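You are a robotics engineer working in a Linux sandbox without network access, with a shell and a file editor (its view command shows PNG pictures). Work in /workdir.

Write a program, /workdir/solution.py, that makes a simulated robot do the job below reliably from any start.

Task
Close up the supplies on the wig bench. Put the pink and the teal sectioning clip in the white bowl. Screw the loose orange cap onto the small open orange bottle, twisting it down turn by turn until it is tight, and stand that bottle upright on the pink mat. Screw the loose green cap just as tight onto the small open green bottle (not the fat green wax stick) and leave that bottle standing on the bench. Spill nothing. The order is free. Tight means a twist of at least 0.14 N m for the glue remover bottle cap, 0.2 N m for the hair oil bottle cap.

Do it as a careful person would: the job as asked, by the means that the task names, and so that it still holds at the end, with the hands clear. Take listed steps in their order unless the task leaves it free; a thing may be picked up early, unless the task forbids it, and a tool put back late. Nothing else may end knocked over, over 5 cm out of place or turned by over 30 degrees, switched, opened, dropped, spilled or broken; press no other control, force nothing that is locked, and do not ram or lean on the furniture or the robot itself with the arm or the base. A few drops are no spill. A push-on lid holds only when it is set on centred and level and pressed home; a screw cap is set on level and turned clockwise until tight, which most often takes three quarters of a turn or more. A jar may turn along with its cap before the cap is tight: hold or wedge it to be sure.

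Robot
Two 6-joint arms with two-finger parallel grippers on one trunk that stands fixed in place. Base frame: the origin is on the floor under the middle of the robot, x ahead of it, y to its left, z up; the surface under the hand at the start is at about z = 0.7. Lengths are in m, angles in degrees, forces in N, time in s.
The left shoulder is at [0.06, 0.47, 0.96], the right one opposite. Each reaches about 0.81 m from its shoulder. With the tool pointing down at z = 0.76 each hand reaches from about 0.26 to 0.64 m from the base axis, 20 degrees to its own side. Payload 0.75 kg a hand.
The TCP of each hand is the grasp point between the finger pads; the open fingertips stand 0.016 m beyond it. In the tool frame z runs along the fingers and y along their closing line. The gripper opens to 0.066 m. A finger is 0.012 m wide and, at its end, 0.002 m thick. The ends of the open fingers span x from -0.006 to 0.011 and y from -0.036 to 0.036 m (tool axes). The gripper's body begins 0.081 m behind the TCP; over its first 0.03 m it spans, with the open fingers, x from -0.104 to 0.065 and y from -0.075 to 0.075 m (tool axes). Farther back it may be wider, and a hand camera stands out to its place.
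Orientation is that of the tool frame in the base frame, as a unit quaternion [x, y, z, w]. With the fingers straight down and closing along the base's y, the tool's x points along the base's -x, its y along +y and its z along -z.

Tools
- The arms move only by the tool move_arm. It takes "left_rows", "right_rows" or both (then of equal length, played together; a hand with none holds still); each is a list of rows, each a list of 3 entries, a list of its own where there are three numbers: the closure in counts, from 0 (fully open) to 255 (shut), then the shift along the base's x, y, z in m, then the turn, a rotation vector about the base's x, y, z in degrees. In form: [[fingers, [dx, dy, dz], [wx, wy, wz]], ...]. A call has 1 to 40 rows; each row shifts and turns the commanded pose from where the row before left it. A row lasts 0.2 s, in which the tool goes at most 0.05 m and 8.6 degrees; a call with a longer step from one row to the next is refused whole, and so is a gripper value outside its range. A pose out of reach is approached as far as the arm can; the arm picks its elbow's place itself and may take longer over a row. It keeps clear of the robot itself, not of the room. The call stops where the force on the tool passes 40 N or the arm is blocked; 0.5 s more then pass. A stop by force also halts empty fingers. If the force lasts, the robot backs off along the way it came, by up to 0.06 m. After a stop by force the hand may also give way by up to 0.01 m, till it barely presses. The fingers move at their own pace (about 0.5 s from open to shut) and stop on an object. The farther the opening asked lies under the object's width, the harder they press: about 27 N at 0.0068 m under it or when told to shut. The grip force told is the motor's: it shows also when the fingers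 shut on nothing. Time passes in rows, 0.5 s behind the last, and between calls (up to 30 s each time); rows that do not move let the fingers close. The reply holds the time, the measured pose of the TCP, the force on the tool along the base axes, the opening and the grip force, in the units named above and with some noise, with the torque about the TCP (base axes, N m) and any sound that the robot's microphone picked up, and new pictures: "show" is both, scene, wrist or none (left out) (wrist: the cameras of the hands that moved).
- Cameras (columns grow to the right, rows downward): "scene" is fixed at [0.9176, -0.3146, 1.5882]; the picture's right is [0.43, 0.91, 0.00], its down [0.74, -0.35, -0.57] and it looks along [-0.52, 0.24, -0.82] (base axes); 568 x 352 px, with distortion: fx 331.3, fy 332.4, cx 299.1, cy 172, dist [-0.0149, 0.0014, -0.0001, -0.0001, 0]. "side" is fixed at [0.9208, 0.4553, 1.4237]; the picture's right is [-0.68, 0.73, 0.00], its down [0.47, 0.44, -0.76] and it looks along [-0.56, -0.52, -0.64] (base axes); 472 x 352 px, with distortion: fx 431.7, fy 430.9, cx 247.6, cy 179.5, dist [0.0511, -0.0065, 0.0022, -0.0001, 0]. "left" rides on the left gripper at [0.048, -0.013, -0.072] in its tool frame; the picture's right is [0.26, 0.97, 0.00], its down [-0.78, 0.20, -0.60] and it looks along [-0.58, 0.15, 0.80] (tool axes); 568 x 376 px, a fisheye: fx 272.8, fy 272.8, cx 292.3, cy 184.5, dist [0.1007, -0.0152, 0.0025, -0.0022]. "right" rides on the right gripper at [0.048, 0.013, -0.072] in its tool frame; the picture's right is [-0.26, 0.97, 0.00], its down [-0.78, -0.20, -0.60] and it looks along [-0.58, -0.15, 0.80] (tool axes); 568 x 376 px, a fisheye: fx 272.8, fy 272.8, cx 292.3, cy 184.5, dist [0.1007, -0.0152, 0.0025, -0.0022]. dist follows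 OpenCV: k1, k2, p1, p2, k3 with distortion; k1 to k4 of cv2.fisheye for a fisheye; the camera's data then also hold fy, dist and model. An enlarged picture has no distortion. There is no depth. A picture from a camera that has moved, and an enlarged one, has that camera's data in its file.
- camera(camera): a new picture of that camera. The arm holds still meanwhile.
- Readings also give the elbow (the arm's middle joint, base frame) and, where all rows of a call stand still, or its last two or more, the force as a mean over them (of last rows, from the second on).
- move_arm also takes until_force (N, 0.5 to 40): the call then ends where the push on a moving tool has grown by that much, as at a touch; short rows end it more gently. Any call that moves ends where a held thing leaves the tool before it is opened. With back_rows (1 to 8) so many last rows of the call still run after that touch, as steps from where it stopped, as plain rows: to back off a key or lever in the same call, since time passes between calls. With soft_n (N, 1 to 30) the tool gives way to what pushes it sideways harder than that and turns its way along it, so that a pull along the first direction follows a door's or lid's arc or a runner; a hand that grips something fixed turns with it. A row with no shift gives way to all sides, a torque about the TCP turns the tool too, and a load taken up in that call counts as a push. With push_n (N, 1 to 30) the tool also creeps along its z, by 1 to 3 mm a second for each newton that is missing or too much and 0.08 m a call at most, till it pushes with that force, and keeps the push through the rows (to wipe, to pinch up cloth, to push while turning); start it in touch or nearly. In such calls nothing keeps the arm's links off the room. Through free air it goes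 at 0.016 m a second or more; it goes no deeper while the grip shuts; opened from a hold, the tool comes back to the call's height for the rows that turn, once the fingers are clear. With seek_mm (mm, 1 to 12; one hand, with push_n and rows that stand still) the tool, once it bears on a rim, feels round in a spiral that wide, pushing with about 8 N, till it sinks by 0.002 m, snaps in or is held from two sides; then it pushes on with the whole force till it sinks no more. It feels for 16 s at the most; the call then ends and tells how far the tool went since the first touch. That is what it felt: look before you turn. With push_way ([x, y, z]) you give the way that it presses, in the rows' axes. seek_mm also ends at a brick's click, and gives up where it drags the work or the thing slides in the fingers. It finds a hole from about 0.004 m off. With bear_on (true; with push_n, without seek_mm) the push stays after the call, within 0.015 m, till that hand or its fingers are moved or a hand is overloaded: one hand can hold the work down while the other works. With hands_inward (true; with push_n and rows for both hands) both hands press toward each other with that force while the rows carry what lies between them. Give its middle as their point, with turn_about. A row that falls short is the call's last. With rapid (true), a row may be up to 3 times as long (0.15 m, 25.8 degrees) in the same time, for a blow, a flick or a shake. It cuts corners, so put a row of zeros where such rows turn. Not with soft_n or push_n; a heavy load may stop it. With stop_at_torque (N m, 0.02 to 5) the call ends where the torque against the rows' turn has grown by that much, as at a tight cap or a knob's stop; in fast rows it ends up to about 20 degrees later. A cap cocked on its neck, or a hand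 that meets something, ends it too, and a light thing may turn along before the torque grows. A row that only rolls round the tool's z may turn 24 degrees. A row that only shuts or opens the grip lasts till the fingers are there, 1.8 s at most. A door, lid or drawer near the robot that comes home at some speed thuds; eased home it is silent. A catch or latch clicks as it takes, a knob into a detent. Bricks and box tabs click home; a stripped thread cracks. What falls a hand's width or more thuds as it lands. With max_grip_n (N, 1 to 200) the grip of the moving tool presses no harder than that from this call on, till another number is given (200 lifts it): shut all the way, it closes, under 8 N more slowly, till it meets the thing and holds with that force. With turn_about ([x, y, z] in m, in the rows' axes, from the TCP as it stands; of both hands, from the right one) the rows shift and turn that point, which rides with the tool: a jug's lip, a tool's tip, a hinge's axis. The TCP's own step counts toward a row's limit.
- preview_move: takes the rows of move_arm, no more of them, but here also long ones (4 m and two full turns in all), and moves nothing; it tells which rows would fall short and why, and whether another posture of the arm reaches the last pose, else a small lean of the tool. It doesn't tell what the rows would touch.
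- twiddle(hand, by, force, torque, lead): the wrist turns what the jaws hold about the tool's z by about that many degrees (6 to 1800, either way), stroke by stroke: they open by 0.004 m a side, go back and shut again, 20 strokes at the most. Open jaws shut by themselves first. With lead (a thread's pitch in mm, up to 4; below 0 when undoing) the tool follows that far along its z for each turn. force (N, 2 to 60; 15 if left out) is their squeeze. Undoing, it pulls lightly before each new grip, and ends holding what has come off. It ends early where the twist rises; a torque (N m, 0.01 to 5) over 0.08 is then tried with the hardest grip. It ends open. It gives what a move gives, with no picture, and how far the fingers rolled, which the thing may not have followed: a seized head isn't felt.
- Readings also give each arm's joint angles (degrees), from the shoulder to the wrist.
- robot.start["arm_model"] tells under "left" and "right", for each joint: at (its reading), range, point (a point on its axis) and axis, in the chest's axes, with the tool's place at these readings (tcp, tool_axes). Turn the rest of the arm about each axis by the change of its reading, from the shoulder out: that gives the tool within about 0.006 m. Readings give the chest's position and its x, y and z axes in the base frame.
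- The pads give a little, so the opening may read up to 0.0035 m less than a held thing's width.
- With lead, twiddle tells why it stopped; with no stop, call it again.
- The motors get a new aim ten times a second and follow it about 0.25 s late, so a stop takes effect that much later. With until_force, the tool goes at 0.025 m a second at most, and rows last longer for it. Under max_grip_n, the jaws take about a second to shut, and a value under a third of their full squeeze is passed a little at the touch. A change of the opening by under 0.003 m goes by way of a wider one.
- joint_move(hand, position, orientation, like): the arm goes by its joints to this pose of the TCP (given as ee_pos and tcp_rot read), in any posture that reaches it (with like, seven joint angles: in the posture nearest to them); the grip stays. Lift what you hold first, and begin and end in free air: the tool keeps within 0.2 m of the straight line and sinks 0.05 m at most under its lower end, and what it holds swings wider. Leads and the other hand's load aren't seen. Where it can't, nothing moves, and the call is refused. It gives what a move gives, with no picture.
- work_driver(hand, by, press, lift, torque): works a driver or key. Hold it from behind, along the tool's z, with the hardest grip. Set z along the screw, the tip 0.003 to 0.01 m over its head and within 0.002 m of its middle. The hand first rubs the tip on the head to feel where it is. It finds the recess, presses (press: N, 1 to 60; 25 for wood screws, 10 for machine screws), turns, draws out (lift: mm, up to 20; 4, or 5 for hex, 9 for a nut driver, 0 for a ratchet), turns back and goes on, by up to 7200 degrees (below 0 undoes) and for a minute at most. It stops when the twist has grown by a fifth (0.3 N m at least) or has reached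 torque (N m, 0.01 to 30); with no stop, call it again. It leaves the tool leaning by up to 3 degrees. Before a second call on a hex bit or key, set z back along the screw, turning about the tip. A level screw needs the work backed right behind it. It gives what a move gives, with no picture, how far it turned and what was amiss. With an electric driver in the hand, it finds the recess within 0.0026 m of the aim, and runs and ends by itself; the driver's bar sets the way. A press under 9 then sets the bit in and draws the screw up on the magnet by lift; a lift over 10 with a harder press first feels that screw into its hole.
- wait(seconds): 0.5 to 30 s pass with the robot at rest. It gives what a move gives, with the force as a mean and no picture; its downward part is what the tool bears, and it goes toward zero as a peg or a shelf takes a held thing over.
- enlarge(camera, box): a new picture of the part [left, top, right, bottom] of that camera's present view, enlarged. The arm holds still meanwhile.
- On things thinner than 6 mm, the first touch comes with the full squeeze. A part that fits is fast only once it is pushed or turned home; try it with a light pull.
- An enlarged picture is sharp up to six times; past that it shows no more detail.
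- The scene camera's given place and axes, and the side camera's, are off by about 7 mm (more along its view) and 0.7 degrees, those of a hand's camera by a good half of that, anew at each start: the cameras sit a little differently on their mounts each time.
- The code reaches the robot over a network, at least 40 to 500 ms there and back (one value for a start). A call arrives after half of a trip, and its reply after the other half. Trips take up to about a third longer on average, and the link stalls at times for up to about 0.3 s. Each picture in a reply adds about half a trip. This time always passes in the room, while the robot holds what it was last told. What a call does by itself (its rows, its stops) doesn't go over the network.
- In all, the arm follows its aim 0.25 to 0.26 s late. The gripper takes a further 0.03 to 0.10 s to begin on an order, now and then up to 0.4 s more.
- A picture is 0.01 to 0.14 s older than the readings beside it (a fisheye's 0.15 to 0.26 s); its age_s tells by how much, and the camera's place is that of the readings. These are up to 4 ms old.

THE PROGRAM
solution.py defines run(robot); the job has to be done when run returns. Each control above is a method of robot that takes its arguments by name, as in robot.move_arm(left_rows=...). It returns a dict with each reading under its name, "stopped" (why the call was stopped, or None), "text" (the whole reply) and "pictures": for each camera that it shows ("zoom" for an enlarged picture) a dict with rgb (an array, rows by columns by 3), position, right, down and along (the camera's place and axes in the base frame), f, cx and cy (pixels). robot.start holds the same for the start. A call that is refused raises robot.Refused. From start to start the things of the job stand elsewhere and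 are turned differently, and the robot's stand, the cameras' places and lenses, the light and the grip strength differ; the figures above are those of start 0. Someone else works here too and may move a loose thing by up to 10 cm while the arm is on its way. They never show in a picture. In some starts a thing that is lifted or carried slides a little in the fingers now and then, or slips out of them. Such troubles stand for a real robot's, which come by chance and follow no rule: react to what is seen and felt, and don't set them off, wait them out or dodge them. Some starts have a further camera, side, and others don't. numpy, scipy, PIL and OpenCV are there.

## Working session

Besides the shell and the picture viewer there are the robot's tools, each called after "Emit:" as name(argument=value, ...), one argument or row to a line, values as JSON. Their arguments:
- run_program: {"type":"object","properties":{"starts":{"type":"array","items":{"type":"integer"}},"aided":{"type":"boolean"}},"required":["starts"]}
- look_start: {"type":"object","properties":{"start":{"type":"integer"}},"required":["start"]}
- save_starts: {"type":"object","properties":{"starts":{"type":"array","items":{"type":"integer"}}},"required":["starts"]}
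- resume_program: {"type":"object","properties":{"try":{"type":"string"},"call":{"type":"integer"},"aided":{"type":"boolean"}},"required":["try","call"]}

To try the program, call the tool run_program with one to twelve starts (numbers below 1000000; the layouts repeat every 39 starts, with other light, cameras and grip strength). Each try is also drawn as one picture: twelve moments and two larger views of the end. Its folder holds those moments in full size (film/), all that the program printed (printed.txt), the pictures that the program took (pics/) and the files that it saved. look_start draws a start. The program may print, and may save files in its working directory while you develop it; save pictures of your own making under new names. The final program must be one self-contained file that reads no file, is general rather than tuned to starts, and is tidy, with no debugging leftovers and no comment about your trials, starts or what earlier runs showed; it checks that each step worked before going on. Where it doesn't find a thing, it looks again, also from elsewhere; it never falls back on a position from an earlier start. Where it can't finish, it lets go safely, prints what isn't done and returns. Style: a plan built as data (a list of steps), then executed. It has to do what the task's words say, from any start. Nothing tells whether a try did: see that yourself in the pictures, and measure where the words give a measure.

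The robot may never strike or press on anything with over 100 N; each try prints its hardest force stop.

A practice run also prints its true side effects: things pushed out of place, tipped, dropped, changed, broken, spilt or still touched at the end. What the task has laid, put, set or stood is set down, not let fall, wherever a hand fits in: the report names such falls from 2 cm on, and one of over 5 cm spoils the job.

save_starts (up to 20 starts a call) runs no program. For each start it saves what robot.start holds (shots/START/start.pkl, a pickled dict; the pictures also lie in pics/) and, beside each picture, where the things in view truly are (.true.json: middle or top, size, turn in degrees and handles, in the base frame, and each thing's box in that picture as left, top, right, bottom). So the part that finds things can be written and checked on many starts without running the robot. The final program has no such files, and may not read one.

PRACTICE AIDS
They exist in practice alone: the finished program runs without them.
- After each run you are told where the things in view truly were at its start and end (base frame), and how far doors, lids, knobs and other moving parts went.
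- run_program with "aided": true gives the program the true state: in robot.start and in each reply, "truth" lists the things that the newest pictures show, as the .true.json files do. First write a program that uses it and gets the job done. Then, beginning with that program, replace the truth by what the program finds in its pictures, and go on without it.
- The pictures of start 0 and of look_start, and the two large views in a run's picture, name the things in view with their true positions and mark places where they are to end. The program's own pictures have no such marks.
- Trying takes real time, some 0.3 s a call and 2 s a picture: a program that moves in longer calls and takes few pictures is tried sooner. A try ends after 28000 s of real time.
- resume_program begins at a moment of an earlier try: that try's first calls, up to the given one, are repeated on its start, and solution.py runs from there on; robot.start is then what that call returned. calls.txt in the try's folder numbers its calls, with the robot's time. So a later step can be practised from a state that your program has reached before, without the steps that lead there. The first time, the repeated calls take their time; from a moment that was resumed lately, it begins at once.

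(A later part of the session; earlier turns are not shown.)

View /workdir/view/a.png

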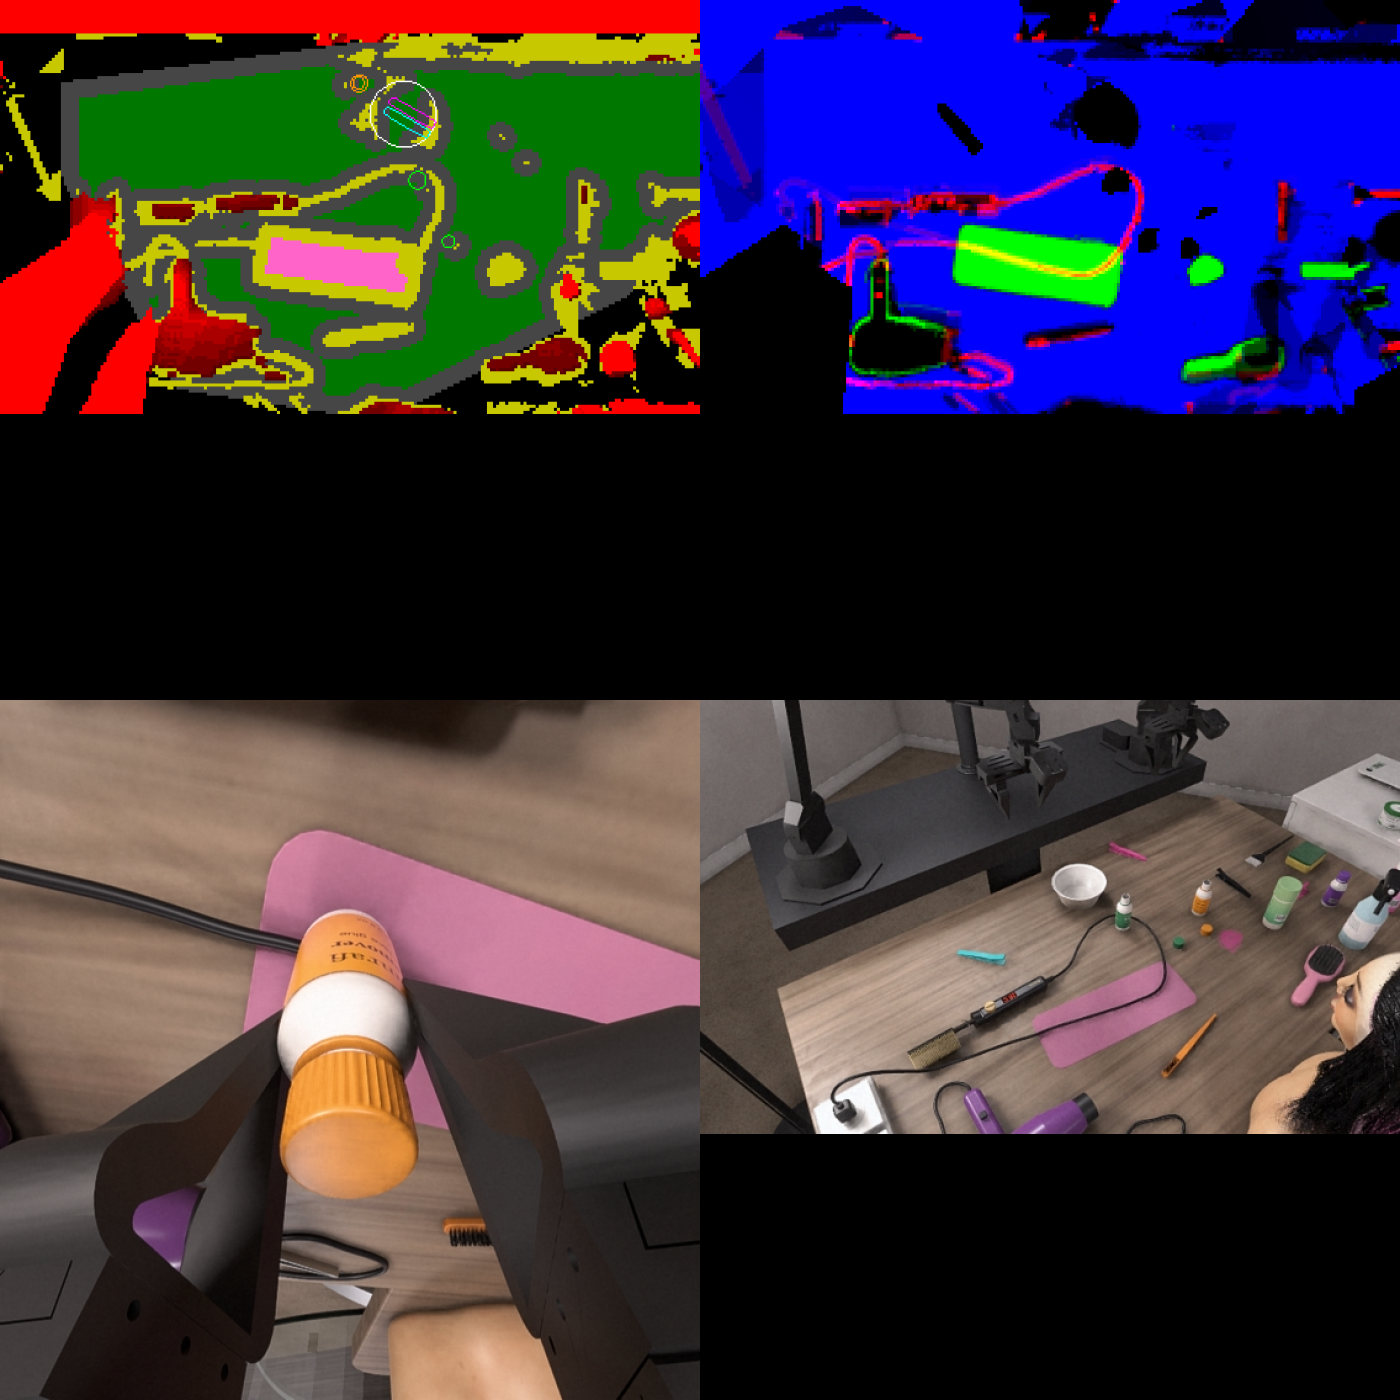

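```bash
cd /workdir && ls && wc -l src/*.py && cat src/10_base.py src/20_view.py src/30_bench.py
```

```text
__pycache__
cache
dev
exp
pics
runs
shots
solution.py
src
start0
view
  158 src/10_base.py
  266 src/20_view.py
  150 src/30_bench.py
  123 src/35_things.py
  308 src/40_arm.py
  163 src/50_eyes.py
  207 src/60_planner.py
  290 src/70_worker.py
   58 src/80_plan.py
 1723 total
"""Close up the supplies on the wig bench.

The job is built as a list of steps (make_plan) and then executed (run). The scene camera gives a
map of the bench top. Every picture of a hand camera is matched against that map, which tells where
the hand truly is; things are found by colour and measured by their outlines.
"""
import copy
import itertools
import re
from dataclasses import dataclass, replace
from typing import Callable

import cv2
import numpy as np
from scipy.optimize import least_squares
from scipy.spatial import cKDTree
from scipy.spatial.transform import Rotation

BENCH = 0.70
UP = np.array([0.0, 0.0, 1.0])

CAP_RADIUS, CAP_BORE, CAP_HEIGHT = 0.0118, 0.0099, 0.016
BOTTLE_RADIUS, BOTTLE_HEIGHT = 0.0172, 0.093
LABEL_BOTTOM, LABEL_TOP = 0.009, 0.0562
COLLAR_RADIUS, COLLAR_HEIGHT = 0.0117, 0.0767
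NECK_RADIUS, NECK_FOOT, MOUTH_RADIUS = 0.0096, 0.0782, 0.0079
BOWL_RADIUS, BOWL_FOOT_RADIUS, BOWL_HEIGHT = 0.0655, 0.047, 0.057
CLIP_BACK_WIDTH = 0.013
# From a clip's handle to its tip: the place along it, the height of its back and the width of its underside.
CLIP_SECTIONS = [(-0.055, 0.0216, 0.014), (-0.026, 0.013, 0.0146), (-0.008, 0.013, 0.015), (0.0246, 0.0092, 0.011),
                 (0.0553, 0.0034, 0.0082)]
MAT_HEIGHT = 0.003
SEATED, SCREWED = 0.0835, 0.081  # height of the cap's rim on the bottle

FULL_OPENING = 0.066
FINGERTIP = 0.016


class Trouble(Exception):
    """A step did not work out; it may be tried again."""


# ---------------------------------------------------------------- geometry

def turn(vector):
    """Rotation matrix of a rotation vector in degrees."""
    return Rotation.from_rotvec(vector, degrees=True).as_matrix()


def turn_of(matrix):
    return Rotation.from_matrix(matrix).as_rotvec(degrees=True)


def about_y(angle):
    c, s = np.cos(np.radians(angle)), np.sin(np.radians(angle))
    return np.array([[c, 0, s], [0, 1, 0], [-s, 0, c]])


def about_z(angle):
    c, s = np.cos(np.radians(angle)), np.sin(np.radians(angle))
    return np.array([[c, -s, 0], [s, c, 0], [0, 0, 1]])


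def heading(angle):
    """Level unit vector(s) at an angle in degrees."""
    a = np.radians(angle)
    return np.stack([np.cos(a), np.sin(a), np.zeros_like(a)], -1)


def bearing(vector):
    return np.degrees(np.arctan2(vector[..., 1], vector[..., 0]))


def wrap(angle, period=360.0):
    return (angle + period / 2) % period - period / 2


def norm(vector):
    return np.linalg.norm(vector, axis=-1)


def unit(vector):
    return vector / (norm(vector)[..., None] + 1e-12)


def apart(a, b):
    """Distance seen from above."""
    return norm((a - b)[..., :2])


def over(point, height):
    """The point at that height over the bench."""
    return np.array([point[0], point[1], BENCH + height])


def tilt_of(axis):
    return np.degrees(np.arccos(np.clip(axis[2], -1, 1)))


def first(entry):
    return entry[0]


def lattice(*axes):
    return np.array(list(itertools.product(*axes)), float)


def span(half, step):
    return np.arange(-half, half + step / 2, step)


def ring(radius, heights, angles=range(0, 360, 30)):
    return np.array([radius * heading(float(angle)) + height * UP for angle in angles for height in heights])


def filled(corners):
    """Points all through the convex body with these corners."""
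    starts, ends = np.triu_indices(len(corners), 1)
    return np.linspace(corners[starts], corners[ends], 7).reshape(-1, 3)


@dataclass(eq=False)
class Pose:
    p: np.ndarray
    R: np.ndarray

    def __matmul__(self, other):
        return Pose(self.p + self.R @ other.p, self.R @ other.R)

    def __call__(self, points):
        return self.p + np.asarray(points) @ self.R.T

    def inverse(self):
        return Pose(-self.R.T @ self.p, self.R.T)

    def shifted(self, shift):
        return Pose(self.p + shift, self.R)

    def nudged(self, change):
        """Shifted by change[:3] (mm) and turned by change[3:] (degrees)."""
        return Pose(self.p + change[:3] / 1000, turn(change[3:]) @ self.R)

    def change_to(self, other):
        return np.r_[1000 * (other.p - self.p), turn_of(other.R @ self.R.T)]

    def along(self, distance):
        """Shifted along its own z."""
        return self.shifted(distance * self.R[:, 2])

    def rolled(self, angle):
        """Turned about its own z."""
        return Pose(self.p, self.R @ about_z(angle))


def upright(point, yaw=0.0):
    return Pose(np.array(point, float), about_z(yaw))


# ---------------------------------------------------------------- pictures

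WOOD_CHROMA = np.array([0.13, -0.11], np.float32)
# Hue angle, its tolerance and the least saturation, in the plane of log(R/G) and log(B/G).
HUES = {"orange": (298, 18, 0.38), "green": (214, 18, 0.19), "teal": (178, 17, 0.16), "pink": (27, 22, 0.22)}


def blur(image, sigma):
    return cv2.GaussianBlur(image, (0, 0), sigma)


def shrink(image, factor):
    return image if factor == 1 else cv2.resize(image, None, fx=1 / factor, fy=1 / factor, interpolation=cv2.INTER_AREA)


def erode(mask, size):
    return cv2.erode(mask.astype(np.uint8), np.ones((size, size), np.uint8)) > 0


def opened(mask, size):
    return cv2.morphologyEx(mask.astype(np.uint8), cv2.MORPH_OPEN, np.ones((size, size), np.uint8))


def pick(image, pixels):
    """The image's values at fractional pixels; zero outside it."""
    flat = pixels.reshape(-1, 2).astype(np.float32)
    padded = np.resize(flat, (len(flat) // 512 + 1, 512, 2))
    values = cv2.remap(image, padded, None, cv2.INTER_LINEAR)
    return values.reshape((-1,) + image.shape[2:])[:len(flat)].reshape(pixels.shape[:-1] + image.shape[2:])


class View:
    """A picture with its camera. `free` is 1 where the robot does not hide the scene."""

    def __init__(self, picture, camera=None):
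        self.camera = camera
        axes = np.array([picture["right"], picture["down"], picture["along"]], float).T
        self.pose = Pose(np.array(picture["position"], float), Rotation.from_matrix(axes).as_matrix())
        self.focal = np.array([picture["f"], picture.get("fy", picture["f"])])
        self.centre = np.array([picture["cx"], picture["cy"]])
        self.model, self.dist = picture.get("model"), picture.get("dist")
        self.rgb = np.asarray(picture["rgb"])
        red, green, blue = cv2.split(np.log(blur(self.rgb.astype(np.float32), 0.6) + 20))
        self.tones = cv2.merge([(red + green + blue) / 3, red - green, blue - green])
        self.wood = np.array([5.0, *WOOD_CHROMA], np.float32)
        self.free = np.zeros(self.rgb.shape[:2], np.float32)
        self.free[2:-2, 2:-2] = 1
        if self.model == "fisheye":
            rows, columns = np.indices(self.free.shape)
            self.free[np.hypot(columns - self.centre[0], rows - self.centre[1]) > 1.15 * self.focal[0]] = 0

    def project(self, points):
        local = (points - self.pose.p) @ self.pose.R
        k = self.dist
        if self.model == "fisheye":
            radius = np.hypot(local[..., 0], local[..., 1]) + 1e-12
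            angle = np.minimum(np.arctan2(radius, local[..., 2]), 1.5)
            flat = local[..., :2] * (angle * np.polyval([*k[::-1], 1], angle ** 2) / radius)[..., None]
        else:
            flat = np.clip(local[..., :2] / np.maximum(local[..., 2:], 1e-3), -20, 20)
            if k is not None:
                x, y = flat[..., 0], flat[..., 1]
                square = np.minimum(x * x + y * y, 2)
                gain = np.polyval([k[4], k[1], k[0], 1], square)
                flat = np.stack([x * gain + 2 * k[2] * x * y + k[3] * (square + 2 * x * x),
                                 y * gain + 2 * k[3] * x * y + k[2] * (square + 2 * y * y)], -1)
        return flat * self.focal + self.centre

    def scale(self, point):
        """Pixels per metre at that point."""
        return self.focal[0] / norm(point - self.pose.p)

    def sees(self, points):
        return pick(self.free, self.project(points)) > 0.99

    def hide(self, points, margin=0.0):
        """Marks the convex body round these points as hiding the scene."""
        points = points[(points - self.pose.p) @ self.pose.R[:, 2] > 0.005]
        if len(points) > 2:
            hull = cv2.convexHull(np.round(self.project(points)).astype(np.int32))
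            cv2.fillConvexPoly(self.free, hull, 0)
            cv2.polylines(self.free, [hull], True, 0, 1 + int(2 * margin * self.scale(points.mean(0))))

    def without(self, things, margin=0.003):
        view = copy.copy(self)
        view.free = self.free.copy()
        for thing in things:
            view.hide(thing.points(), margin)
        return view

    def unmasked(self):
        view = copy.copy(self)
        view.free = np.pad(np.ones_like(self.free[2:-2, 2:-2]), 2)
        return view

    def strength(self, colour):
        """How much of that colour each pixel has."""
        light = self.tones[..., 0] - self.wood[0]
        if colour in ("light", "dark"):
            return light if colour == "light" else -light
        chroma = self.tones[..., 1:] - self.wood[1:] + WOOD_CHROMA
        along, across = (chroma @ heading(HUES[colour][0] + a)[:2].astype(np.float32) for a in (0, 90))
        return np.maximum(along - 0.5 * np.abs(across), 0)

    def mask(self, colour):
        """1 where a pixel has that colour, else 0."""
        light = self.tones[..., 0] - self.wood[0]
        chroma = self.tones[..., 1:] - self.wood[1:] + WOOD_CHROMA
        if colour == "white":
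            found = (norm(chroma) < 0.1) & (light > -0.15)
        elif colour == "wood":
            found = (norm(chroma - WOOD_CHROMA) < 0.085) & (light > -0.5)
        elif colour == "plain":
            found = self.mask("white") + self.mask("wood") > 0
        else:
            hue, tolerance, saturation = HUES[colour]
            found = (np.abs(wrap(bearing(chroma) - hue)) < tolerance) & (norm(chroma) > saturation)
        return found.astype(np.float32)


# ---------------------------------------------------------------- outlines
# An outline is a list of (points, tangents, outward directions, colour inside), in the thing's frame.

def arc(radius, height, angles, colour, outward=None):
    radial = heading(angles)
    out = radial if outward is None else np.broadcast_to(outward, radial.shape)
    return radius * radial + height * UP, heading(angles + 90), out, colour


def segment(start, end, outward, colour, count=10):
    points = np.linspace(start, end, count)
    return points, np.broadcast_to(unit(points[-1] - points[0]), points.shape), \
        np.broadcast_to(outward, points.shape), colour


def flanks(radius, bottom, top, eye, colour):
    """The two sides of an upright cylinder as the eye sees them."""
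    half = np.degrees(np.arccos(min(radius / norm(eye[:2]), 1)))
    sides = heading(bearing(eye) + np.array([-half, half]))
    return [segment(radius * side + bottom * UP, radius * side + top * UP, side, colour) for side in sides]


def cap_outline(colour, eye):
    near, around = bearing(eye) + np.linspace(-75, 75, 21), np.arange(0.0, 360, 12)
    return [arc(CAP_RADIUS - 0.0003, CAP_HEIGHT - 0.0002, near + (180 if eye[2] > CAP_HEIGHT else 0), colour, UP),
            *flanks(CAP_RADIUS, 0.001, CAP_HEIGHT - 0.001, eye, colour),
            arc(CAP_RADIUS, 0, near + (0 if eye[2] > 0 else 180), colour, -UP),
            *([arc(CAP_BORE, 0, around, "light", -heading(around))] if eye[2] < 0 else [])]


def body_outline(colour, eye):
    near = bearing(eye) + np.linspace(-60, 60, 17)
    return [arc(BOTTLE_RADIUS, LABEL_BOTTOM, near, colour, -UP), arc(BOTTLE_RADIUS, LABEL_TOP, near, colour, UP),
            *flanks(BOTTLE_RADIUS, LABEL_BOTTOM + 0.003, LABEL_TOP - 0.008, eye, colour),
            arc(COLLAR_RADIUS, COLLAR_HEIGHT, bearing(eye) + np.linspace(-75, 75, 17), colour,
                UP if eye[2] < COLLAR_HEIGHT else -UP)]


def bottle_outline(colour, eye):
    near, around = bearing(eye) + np.linspace(-75, 75, 17), np.arange(0.0, 360, 12)
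    if eye[2] < COLLAR_HEIGHT:
        return body_outline(colour, eye) + [arc(NECK_RADIUS, BOTTLE_HEIGHT, near, "light", UP)]
    return body_outline(colour, eye) + [arc(NECK_RADIUS, NECK_FOOT, near, colour, UP),
                                        arc(MOUTH_RADIUS, BOTTLE_HEIGHT, around, "light", -heading(around))]


def closed_outline(colour, eye):
    cap = cap_outline(colour, eye - SCREWED * UP)
    return body_outline(colour, eye) + [(points + SCREWED * UP, *rest) for points, *rest in cap[:3]]


def bowl_outline(colour, eye):
    return [arc(BOWL_RADIUS, BOWL_HEIGHT - 0.0005, np.arange(0.0, 360, 5), "light")]


def clip_corners(side):
    """The upper and the lower edge of one side of a clip."""
    x, height, width = np.transpose(CLIP_SECTIONS)
    return np.c_[x, np.full_like(x, side * CLIP_BACK_WIDTH / 2), height], np.c_[x, side * width / 2, np.zeros_like(x)]


def clip_outline(colour, eye):
    parts = []
    for side in (-1, 1):
        upper, lower = clip_corners(side)
        spread = [side * (edge - eye)[:, 1:2] / (eye - edge)[:, 2:] for edge in (upper, lower)]
        rim = np.where(spread[0] > spread[1], upper, lower)
        parts += [segment(start, end, [0, side, 0], colour, 5) for start, end in zip(rim, rim[1:])]
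    for index, end in ((0, -1), (-1, 1)):
        x, _, z = (upper if end * (upper[index, 0] - eye[0]) > 0 else lower)[index]
        parts.append(segment([x, -0.004, z], [x, 0.004, z], [end, 0, 0], colour, 6))
    return parts


FINGER_EDGES = [((0.0094, 0.0031, 0.0135), (0.0131, 0.0099, -0.0040), (1, 0, 0)),
                ((0.0070, -0.0005, 0.0158), (0.0, -0.0005, 0.0158), (0, -1, 0)),
                ((-0.0014, -0.0002, 0.0135), (-0.0098, 0.0021, -0.0100), (0, -1, 0))]


def finger_outline(colour, eye):
    """The ends of the fully open fingers."""
    inner = np.array([0, FULL_OPENING / 2, 0])
    return [segment((start + inner) * side, (end + inner) * side, outward * side, colour)
            for start, end, outward in np.array(FINGER_EDGES) for side in ([1, 1, 1], [1, -1, 1])]


def find_edges(view, outline, pose, reach, channels):
    """For each visible outline point: the point, the edge's pixel near it, its normal and its contrast."""
    found = []
    for points, tangents, outward, colour in outline:
        if colour not in channels:
            channels[colour] = blur(view.strength(colour), 0.8)
        pixels = view.project(pose(points))
        normals = unit(view.project(pose(points + 1e-4 * tangents)) - pixels)[:, ::-1] * [1, -1]
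        normals *= np.sign(((view.project(pose(points + 1e-4 * outward)) - pixels) * normals).sum(1))[:, None]
        half = max(reach * view.scale(pose.p), 2.5)
        steps = span(half, 0.25)
        line = pixels[:, None] + steps[:, None] * normals[:, None]
        inside, outside = (pick(channels[colour], line + side * normals[:, None]) for side in (-1.5, 1.5))
        fall = inside - outside
        best = (fall * (1 - 0.4 * (steps / half) ** 2)).argmax(1)
        index = np.arange(len(points))
        seen = pick(view.free, pixels) > 0.99
        found.append([part[seen] for part in (points, line[index, best], normals, fall[index, best])])
    return [np.concatenate(part) for part in zip(*found)]


def search_outline(view, outline, pose, leeway):
    """The shift (mm), within twice the leeway, that gives the outline the most contrast."""
    shares = lattice(*[np.linspace(-1, 1, 2 * int(way) + 1) * (way >= 1) for way in leeway])
    shifts, contrast = 2 * shares * leeway, np.zeros(len(shares))
    for points, _, outward, colour in outline:
        channel = blur(view.strength(colour), max(0.0005 * view.scale(pose.p), 0.8))
        inner, outer = (view.project(pose(points + side * outward) + shifts[:, None] / 1000) for side in (-0.0012, 0.0012))
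        fall = np.clip(pick(channel, inner) - pick(channel, outer), -0.3, 0.3)
        contrast += (fall * pick(view.free, outer) * view.sees(pose(points))).sum(1)
    return shifts[np.argmax(contrast * (1 - 0.1 * norm(shares) ** 2))]


def fit_outline(view, outline, colour, pose, leeway, tolerance=0.0006):
    """Moves the pose, within its leeway (mm and degrees), till the outline lies on the picture's edges.

    The edges may all lie a little outside or inside. Returns the pose and the share of the outline found.
    """
    leeway, channels, support = np.maximum(leeway, 1e-3), {}, 0.0
    shift = search_outline(view, outline(colour, pose.inverse()(view.pose.p)), pose, leeway[:3])
    slack = max(tolerance / 2 * view.scale(pose.p), 0.6)
    x = np.r_[shift / leeway[:3], np.zeros(4)]
    for share in (1, 0.6, 0.35, 0.2, 0.2):
        now = pose.nudged(x[:6] * leeway)
        points, edges, normals, contrast = find_edges(
            view, outline(colour, now.inverse()(view.pose.p)), now, 0.004 * share, channels)
        weight = np.clip((contrast - 0.02) / 0.05, 0, 1)
        if weight.sum() < 8:
            return pose, 0.0

        def misses(y):
            return ((view.project(pose.nudged(y[:6] * leeway)(points)) - edges) * normals).sum(1) / slack + 0.3 * y[6]

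        for softness in (6, 3, 1.5) if share > 0.5 else (2, 1):
            trust = 0.5 * np.sqrt(weight / (1 + (misses(x) / softness / max(1, 4 * share)) ** 2))
            x = least_squares(lambda y: np.r_[trust * misses(y), y], x, method="lm", max_nfev=30).x
        support = np.mean(weight * (np.abs(misses(x)) < 2))
    return pose.nudged(x[:6] * leeway), support


# ---------------------------------------------------------------- the bench map

CELL = 0.0015
LEVELS = (8, 4, 2, 1)
TALLEST = 0.13
TRUNK_FRONT, TRUNK_TOP, TRUNK_MARGIN = 0.161, 0.821, 0.017


def texture(tones, valid):
    """Band-passed tones of even contrast."""
    weight = valid.astype(np.float32)[..., None]
    fine, coarse = (blur(tones * weight, s) / (blur(weight, s)[..., None] + 1e-4) for s in (1.2, 3.6))
    band = (fine - coarse) * weight
    power = blur((band * band).sum(2), 3.6) / (blur(weight, 3.6) + 1e-4)
    return band / np.sqrt(power + 1.5e-5)[..., None]


class Bench:
    """The bench top as seen from above: its texture, its extent, and what lies and stands on it."""

    def __init__(self):
        x, y = np.meshgrid(0.11 + CELL * np.arange(544), -0.84 + CELL * np.arange(1120), indexing="ij")
        points = np.dstack([x, y, np.full_like(x, BENCH)]).astype(np.float32)
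        self.points = {level: shrink(points, level) for level in LEVELS}
        self.total = {level: np.zeros_like(self.points[level]) for level in LEVELS}
        self.weight = {level: np.zeros_like(self.points[level][..., :1]) for level in LEVELS}
        self.ground = self.points[4]
        self.heights = np.full(self.ground.shape[:2], TALLEST, np.float32)
        self.top = np.zeros(self.heights.shape, np.uint8)
        self.votes = {name: np.zeros_like(self.heights) for name in ("all", "plain", "pink", "cord")}

    def flatten(self, view, level, window):
        """The view's tones on a window of the map, and where they are valid."""
        finer = max(level // 2, 1)
        points = self.points[finer][tuple(slice(a // finer, b // finer) for a, b in window)]
        pixels = view.project(points).astype(np.float32)
        steep = apart(points, view.pose.p) < 3 * (view.pose.p[2] - BENCH)
        tones, free = (cv2.remap(image, pixels, None, cv2.INTER_LINEAR) for image in (view.tones, view.free))
        return shrink(tones, level // finer), shrink(free * steep, level // finer) > 0.99

    def window(self, view):
        """The rows and columns of the map that the view shows, or None."""
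        whole = [(0, size) for size in self.points[1].shape[:2]]
        cells = np.argwhere(self.flatten(view, 8, whole)[1]) * 8
        if len(cells) < 30:
            return None
        return [(max(low - 16, 0), min(high + 24, size)) for low, high, (_, size) in zip(cells.min(0), cells.max(0), whole)]

    def wood_tone(self, view, middle):
        points = self.ground[(apart(self.ground, middle) < 0.3) & view.sees(self.ground)]
        tones = pick(view.tones, view.project(points))
        tones = tones[tones[:, 0] > 4.4]
        return np.median(tones, 0) if len(tones) > 100 else view.wood

    def add(self, view):
        """Takes the view's texture into the map; bare wood counts most."""
        window = self.window(view)
        for level in LEVELS if window else ():
            tones, valid = self.flatten(view, level, window)
            wooden = (norm(tones[..., 1:] - view.wood[1:]) < 0.06) & (np.abs(tones[..., 0] - view.wood[0]) < 0.3)
            weight = (valid * (0.2 + blur(wooden.astype(np.float32), 3) ** 2))[..., None]
            part = tuple(slice(a // level, b // level) for a, b in window)
            self.total[level][part] += weight * texture(tones, valid)
            self.weight[level][part] += weight

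    def register(self, view):
        """Corrects the view's pose by matching it to the map. Returns the share and the points that match."""
        window, start, share, matched = self.window(view), view.pose, 0.0, None
        prior = np.diag(1 / np.square([20, 20, 20, 4, 4, 4]))
        for level, rounds in zip(LEVELS, (7, 4, 4, 3) if window else ()):
            part = tuple(slice(a // level, b // level) for a, b in window)
            known = self.weight[level][part][..., 0] > 0
            mapped = self.total[level][part] / (self.weight[level][part] + 1e-6)
            mapped /= np.sqrt(blur((mapped ** 2).sum(2), 4) + 0.05)[..., None]
            for _ in range(rounds):
                tones, valid = self.flatten(view, level, window)
                valid &= known
                shown = texture(tones, valid)
                both, old, new = (blur(a.sum(2) * valid, 4) for a in (mapped * shown, mapped ** 2, shown ** 2))
                alike = np.clip(both / np.sqrt(old * new + 1e-4) + (0.5 if level == 8 else 0), 0, 1)
                weight = (alike if level == 8 else alike ** 2 / (1.1 - alike)) * erode(valid, 5) / 60
                used = weight > 3e-4
                rays = (self.points[level][part][used] - view.pose.p)[:, None]
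                dx, dy = (slope[used] for slope in np.gradient((mapped + shown) / 2, CELL * level, axis=(0, 1)))
                shift = np.stack([dx, dy, -(dx * rays[..., 0] + dy * rays[..., 1]) / rays[..., 2]], -1)
                jacobian = np.concatenate([shift / 1000, np.radians(np.cross(rays, shift))], -1).reshape(-1, 6)
                weighted = jacobian.T * np.repeat(weight[used], 3)
                so_far = start.change_to(view.pose)
                view.pose = view.pose.nudged(np.linalg.solve(
                    weighted @ jacobian + prior, weighted @ (shown - mapped)[used].ravel() - prior @ so_far))
            share = np.sum(valid & (alike > 0.6)) / max(valid.sum(), 3000)
            matched = self.points[level][part][erode(valid & (alike > 0.5), 21)]
        return share, matched

    def extend(self, points):
        """Notes that these points lie on the bench top, which is convex."""
        cells = np.r_[np.argwhere(self.top)[:, ::-1], self.cells(points)].astype(np.int32)
        if len(cells):
            cv2.fillConvexPoly(self.top, cv2.convexHull(cells), 1)

    def learn(self, view, things):
        """Notes what else than these things the view shows. What it looks through, to wood or mat, is free."""
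        view = view.without(things)
        clear = erode((view.mask("wood") + opened(view.mask("pink"), 15)) * view.free, 3).astype(np.float32)
        for height in np.arange(0, TALLEST, 0.01):
            unsure = self.heights > height
            through = pick(clear, view.project(self.ground[unsure] + (height + 0.003) * UP)) > 0.99
            self.heights[unsure] = np.where(through, height, self.heights[unsure])
        for thing in things:
            self.heights[apart(self.ground, thing.pose.p) < thing.shape.radius + 0.025] = 0
        pixels = view.project(self.points[2] + 0.003 * UP)
        seen = shrink(pick(view.free, pixels), 2) > 0.99
        seen &= apart(self.ground, view.pose.p) < 1.7 * (view.pose.p[2] - BENCH)
        weight = seen / np.maximum(norm(self.ground - view.pose.p), 0.2) ** 2
        lines = cv2.morphologyEx(pick(view.strength("dark"), pixels), cv2.MORPH_TOPHAT, np.ones((5, 5), np.uint8))
        lines = (lines > 0.3) & erode(pick(view.free, pixels) > 0.99, 3)
        shares = {"all": np.ones_like(lines), "cord": ~erode(~lines, 3),
                  **{colour: pick(view.mask(colour), pixels) for colour in ("plain", "pink")}}
        for name, votes in self.votes.items():
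            votes += weight * shrink(shares[name].astype(np.float32), 2) - 0.2 * seen * votes

    def cells(self, points):
        """Where points lie on `ground`, as pixels."""
        return (points - self.ground[0, 0])[..., 1::-1] / (4 * CELL)

    def covered(self):
        return (self.votes["plain"] < 0.6 * self.votes["all"]) | (self.votes["cord"] > 0.35 * self.votes["all"])

    def tall_points(self):
        tall = np.where(self.ground[..., 0] < TRUNK_FRONT + TRUNK_MARGIN, TALLEST, self.heights * opened(self.heights > 0.025, 2))
        return np.concatenate([self.ground[tall > height] + height * UP for height in np.arange(0.005, TALLEST, 0.02)])

    def low_points(self):
        return self.ground[self.covered()] + 0.003 * UP

    def depth(self, region):
        """How far each cell lies inside the region."""
        return 4 * CELL * cv2.distanceTransform(np.pad(region, 1).astype(np.uint8), cv2.DIST_L2, 5)[1:-1, 1:-1]

    def bare(self):
        """For each cell, the radius of the bare bench round it."""
        return np.minimum(self.depth(~self.covered()), self.depth(self.top) - 0.01)

    def mat(self):
        """For each cell, how far it lies inside the mat, the largest pink patch."""
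        depth = self.depth(self.votes["pink"] > 0.5 * self.votes["all"])
        count, labels = cv2.connectedComponents((depth > 0.026).astype(np.uint8))
        return depth * (labels == max(range(1, count), key=lambda label: np.sum(labels == label), default=-1))
```

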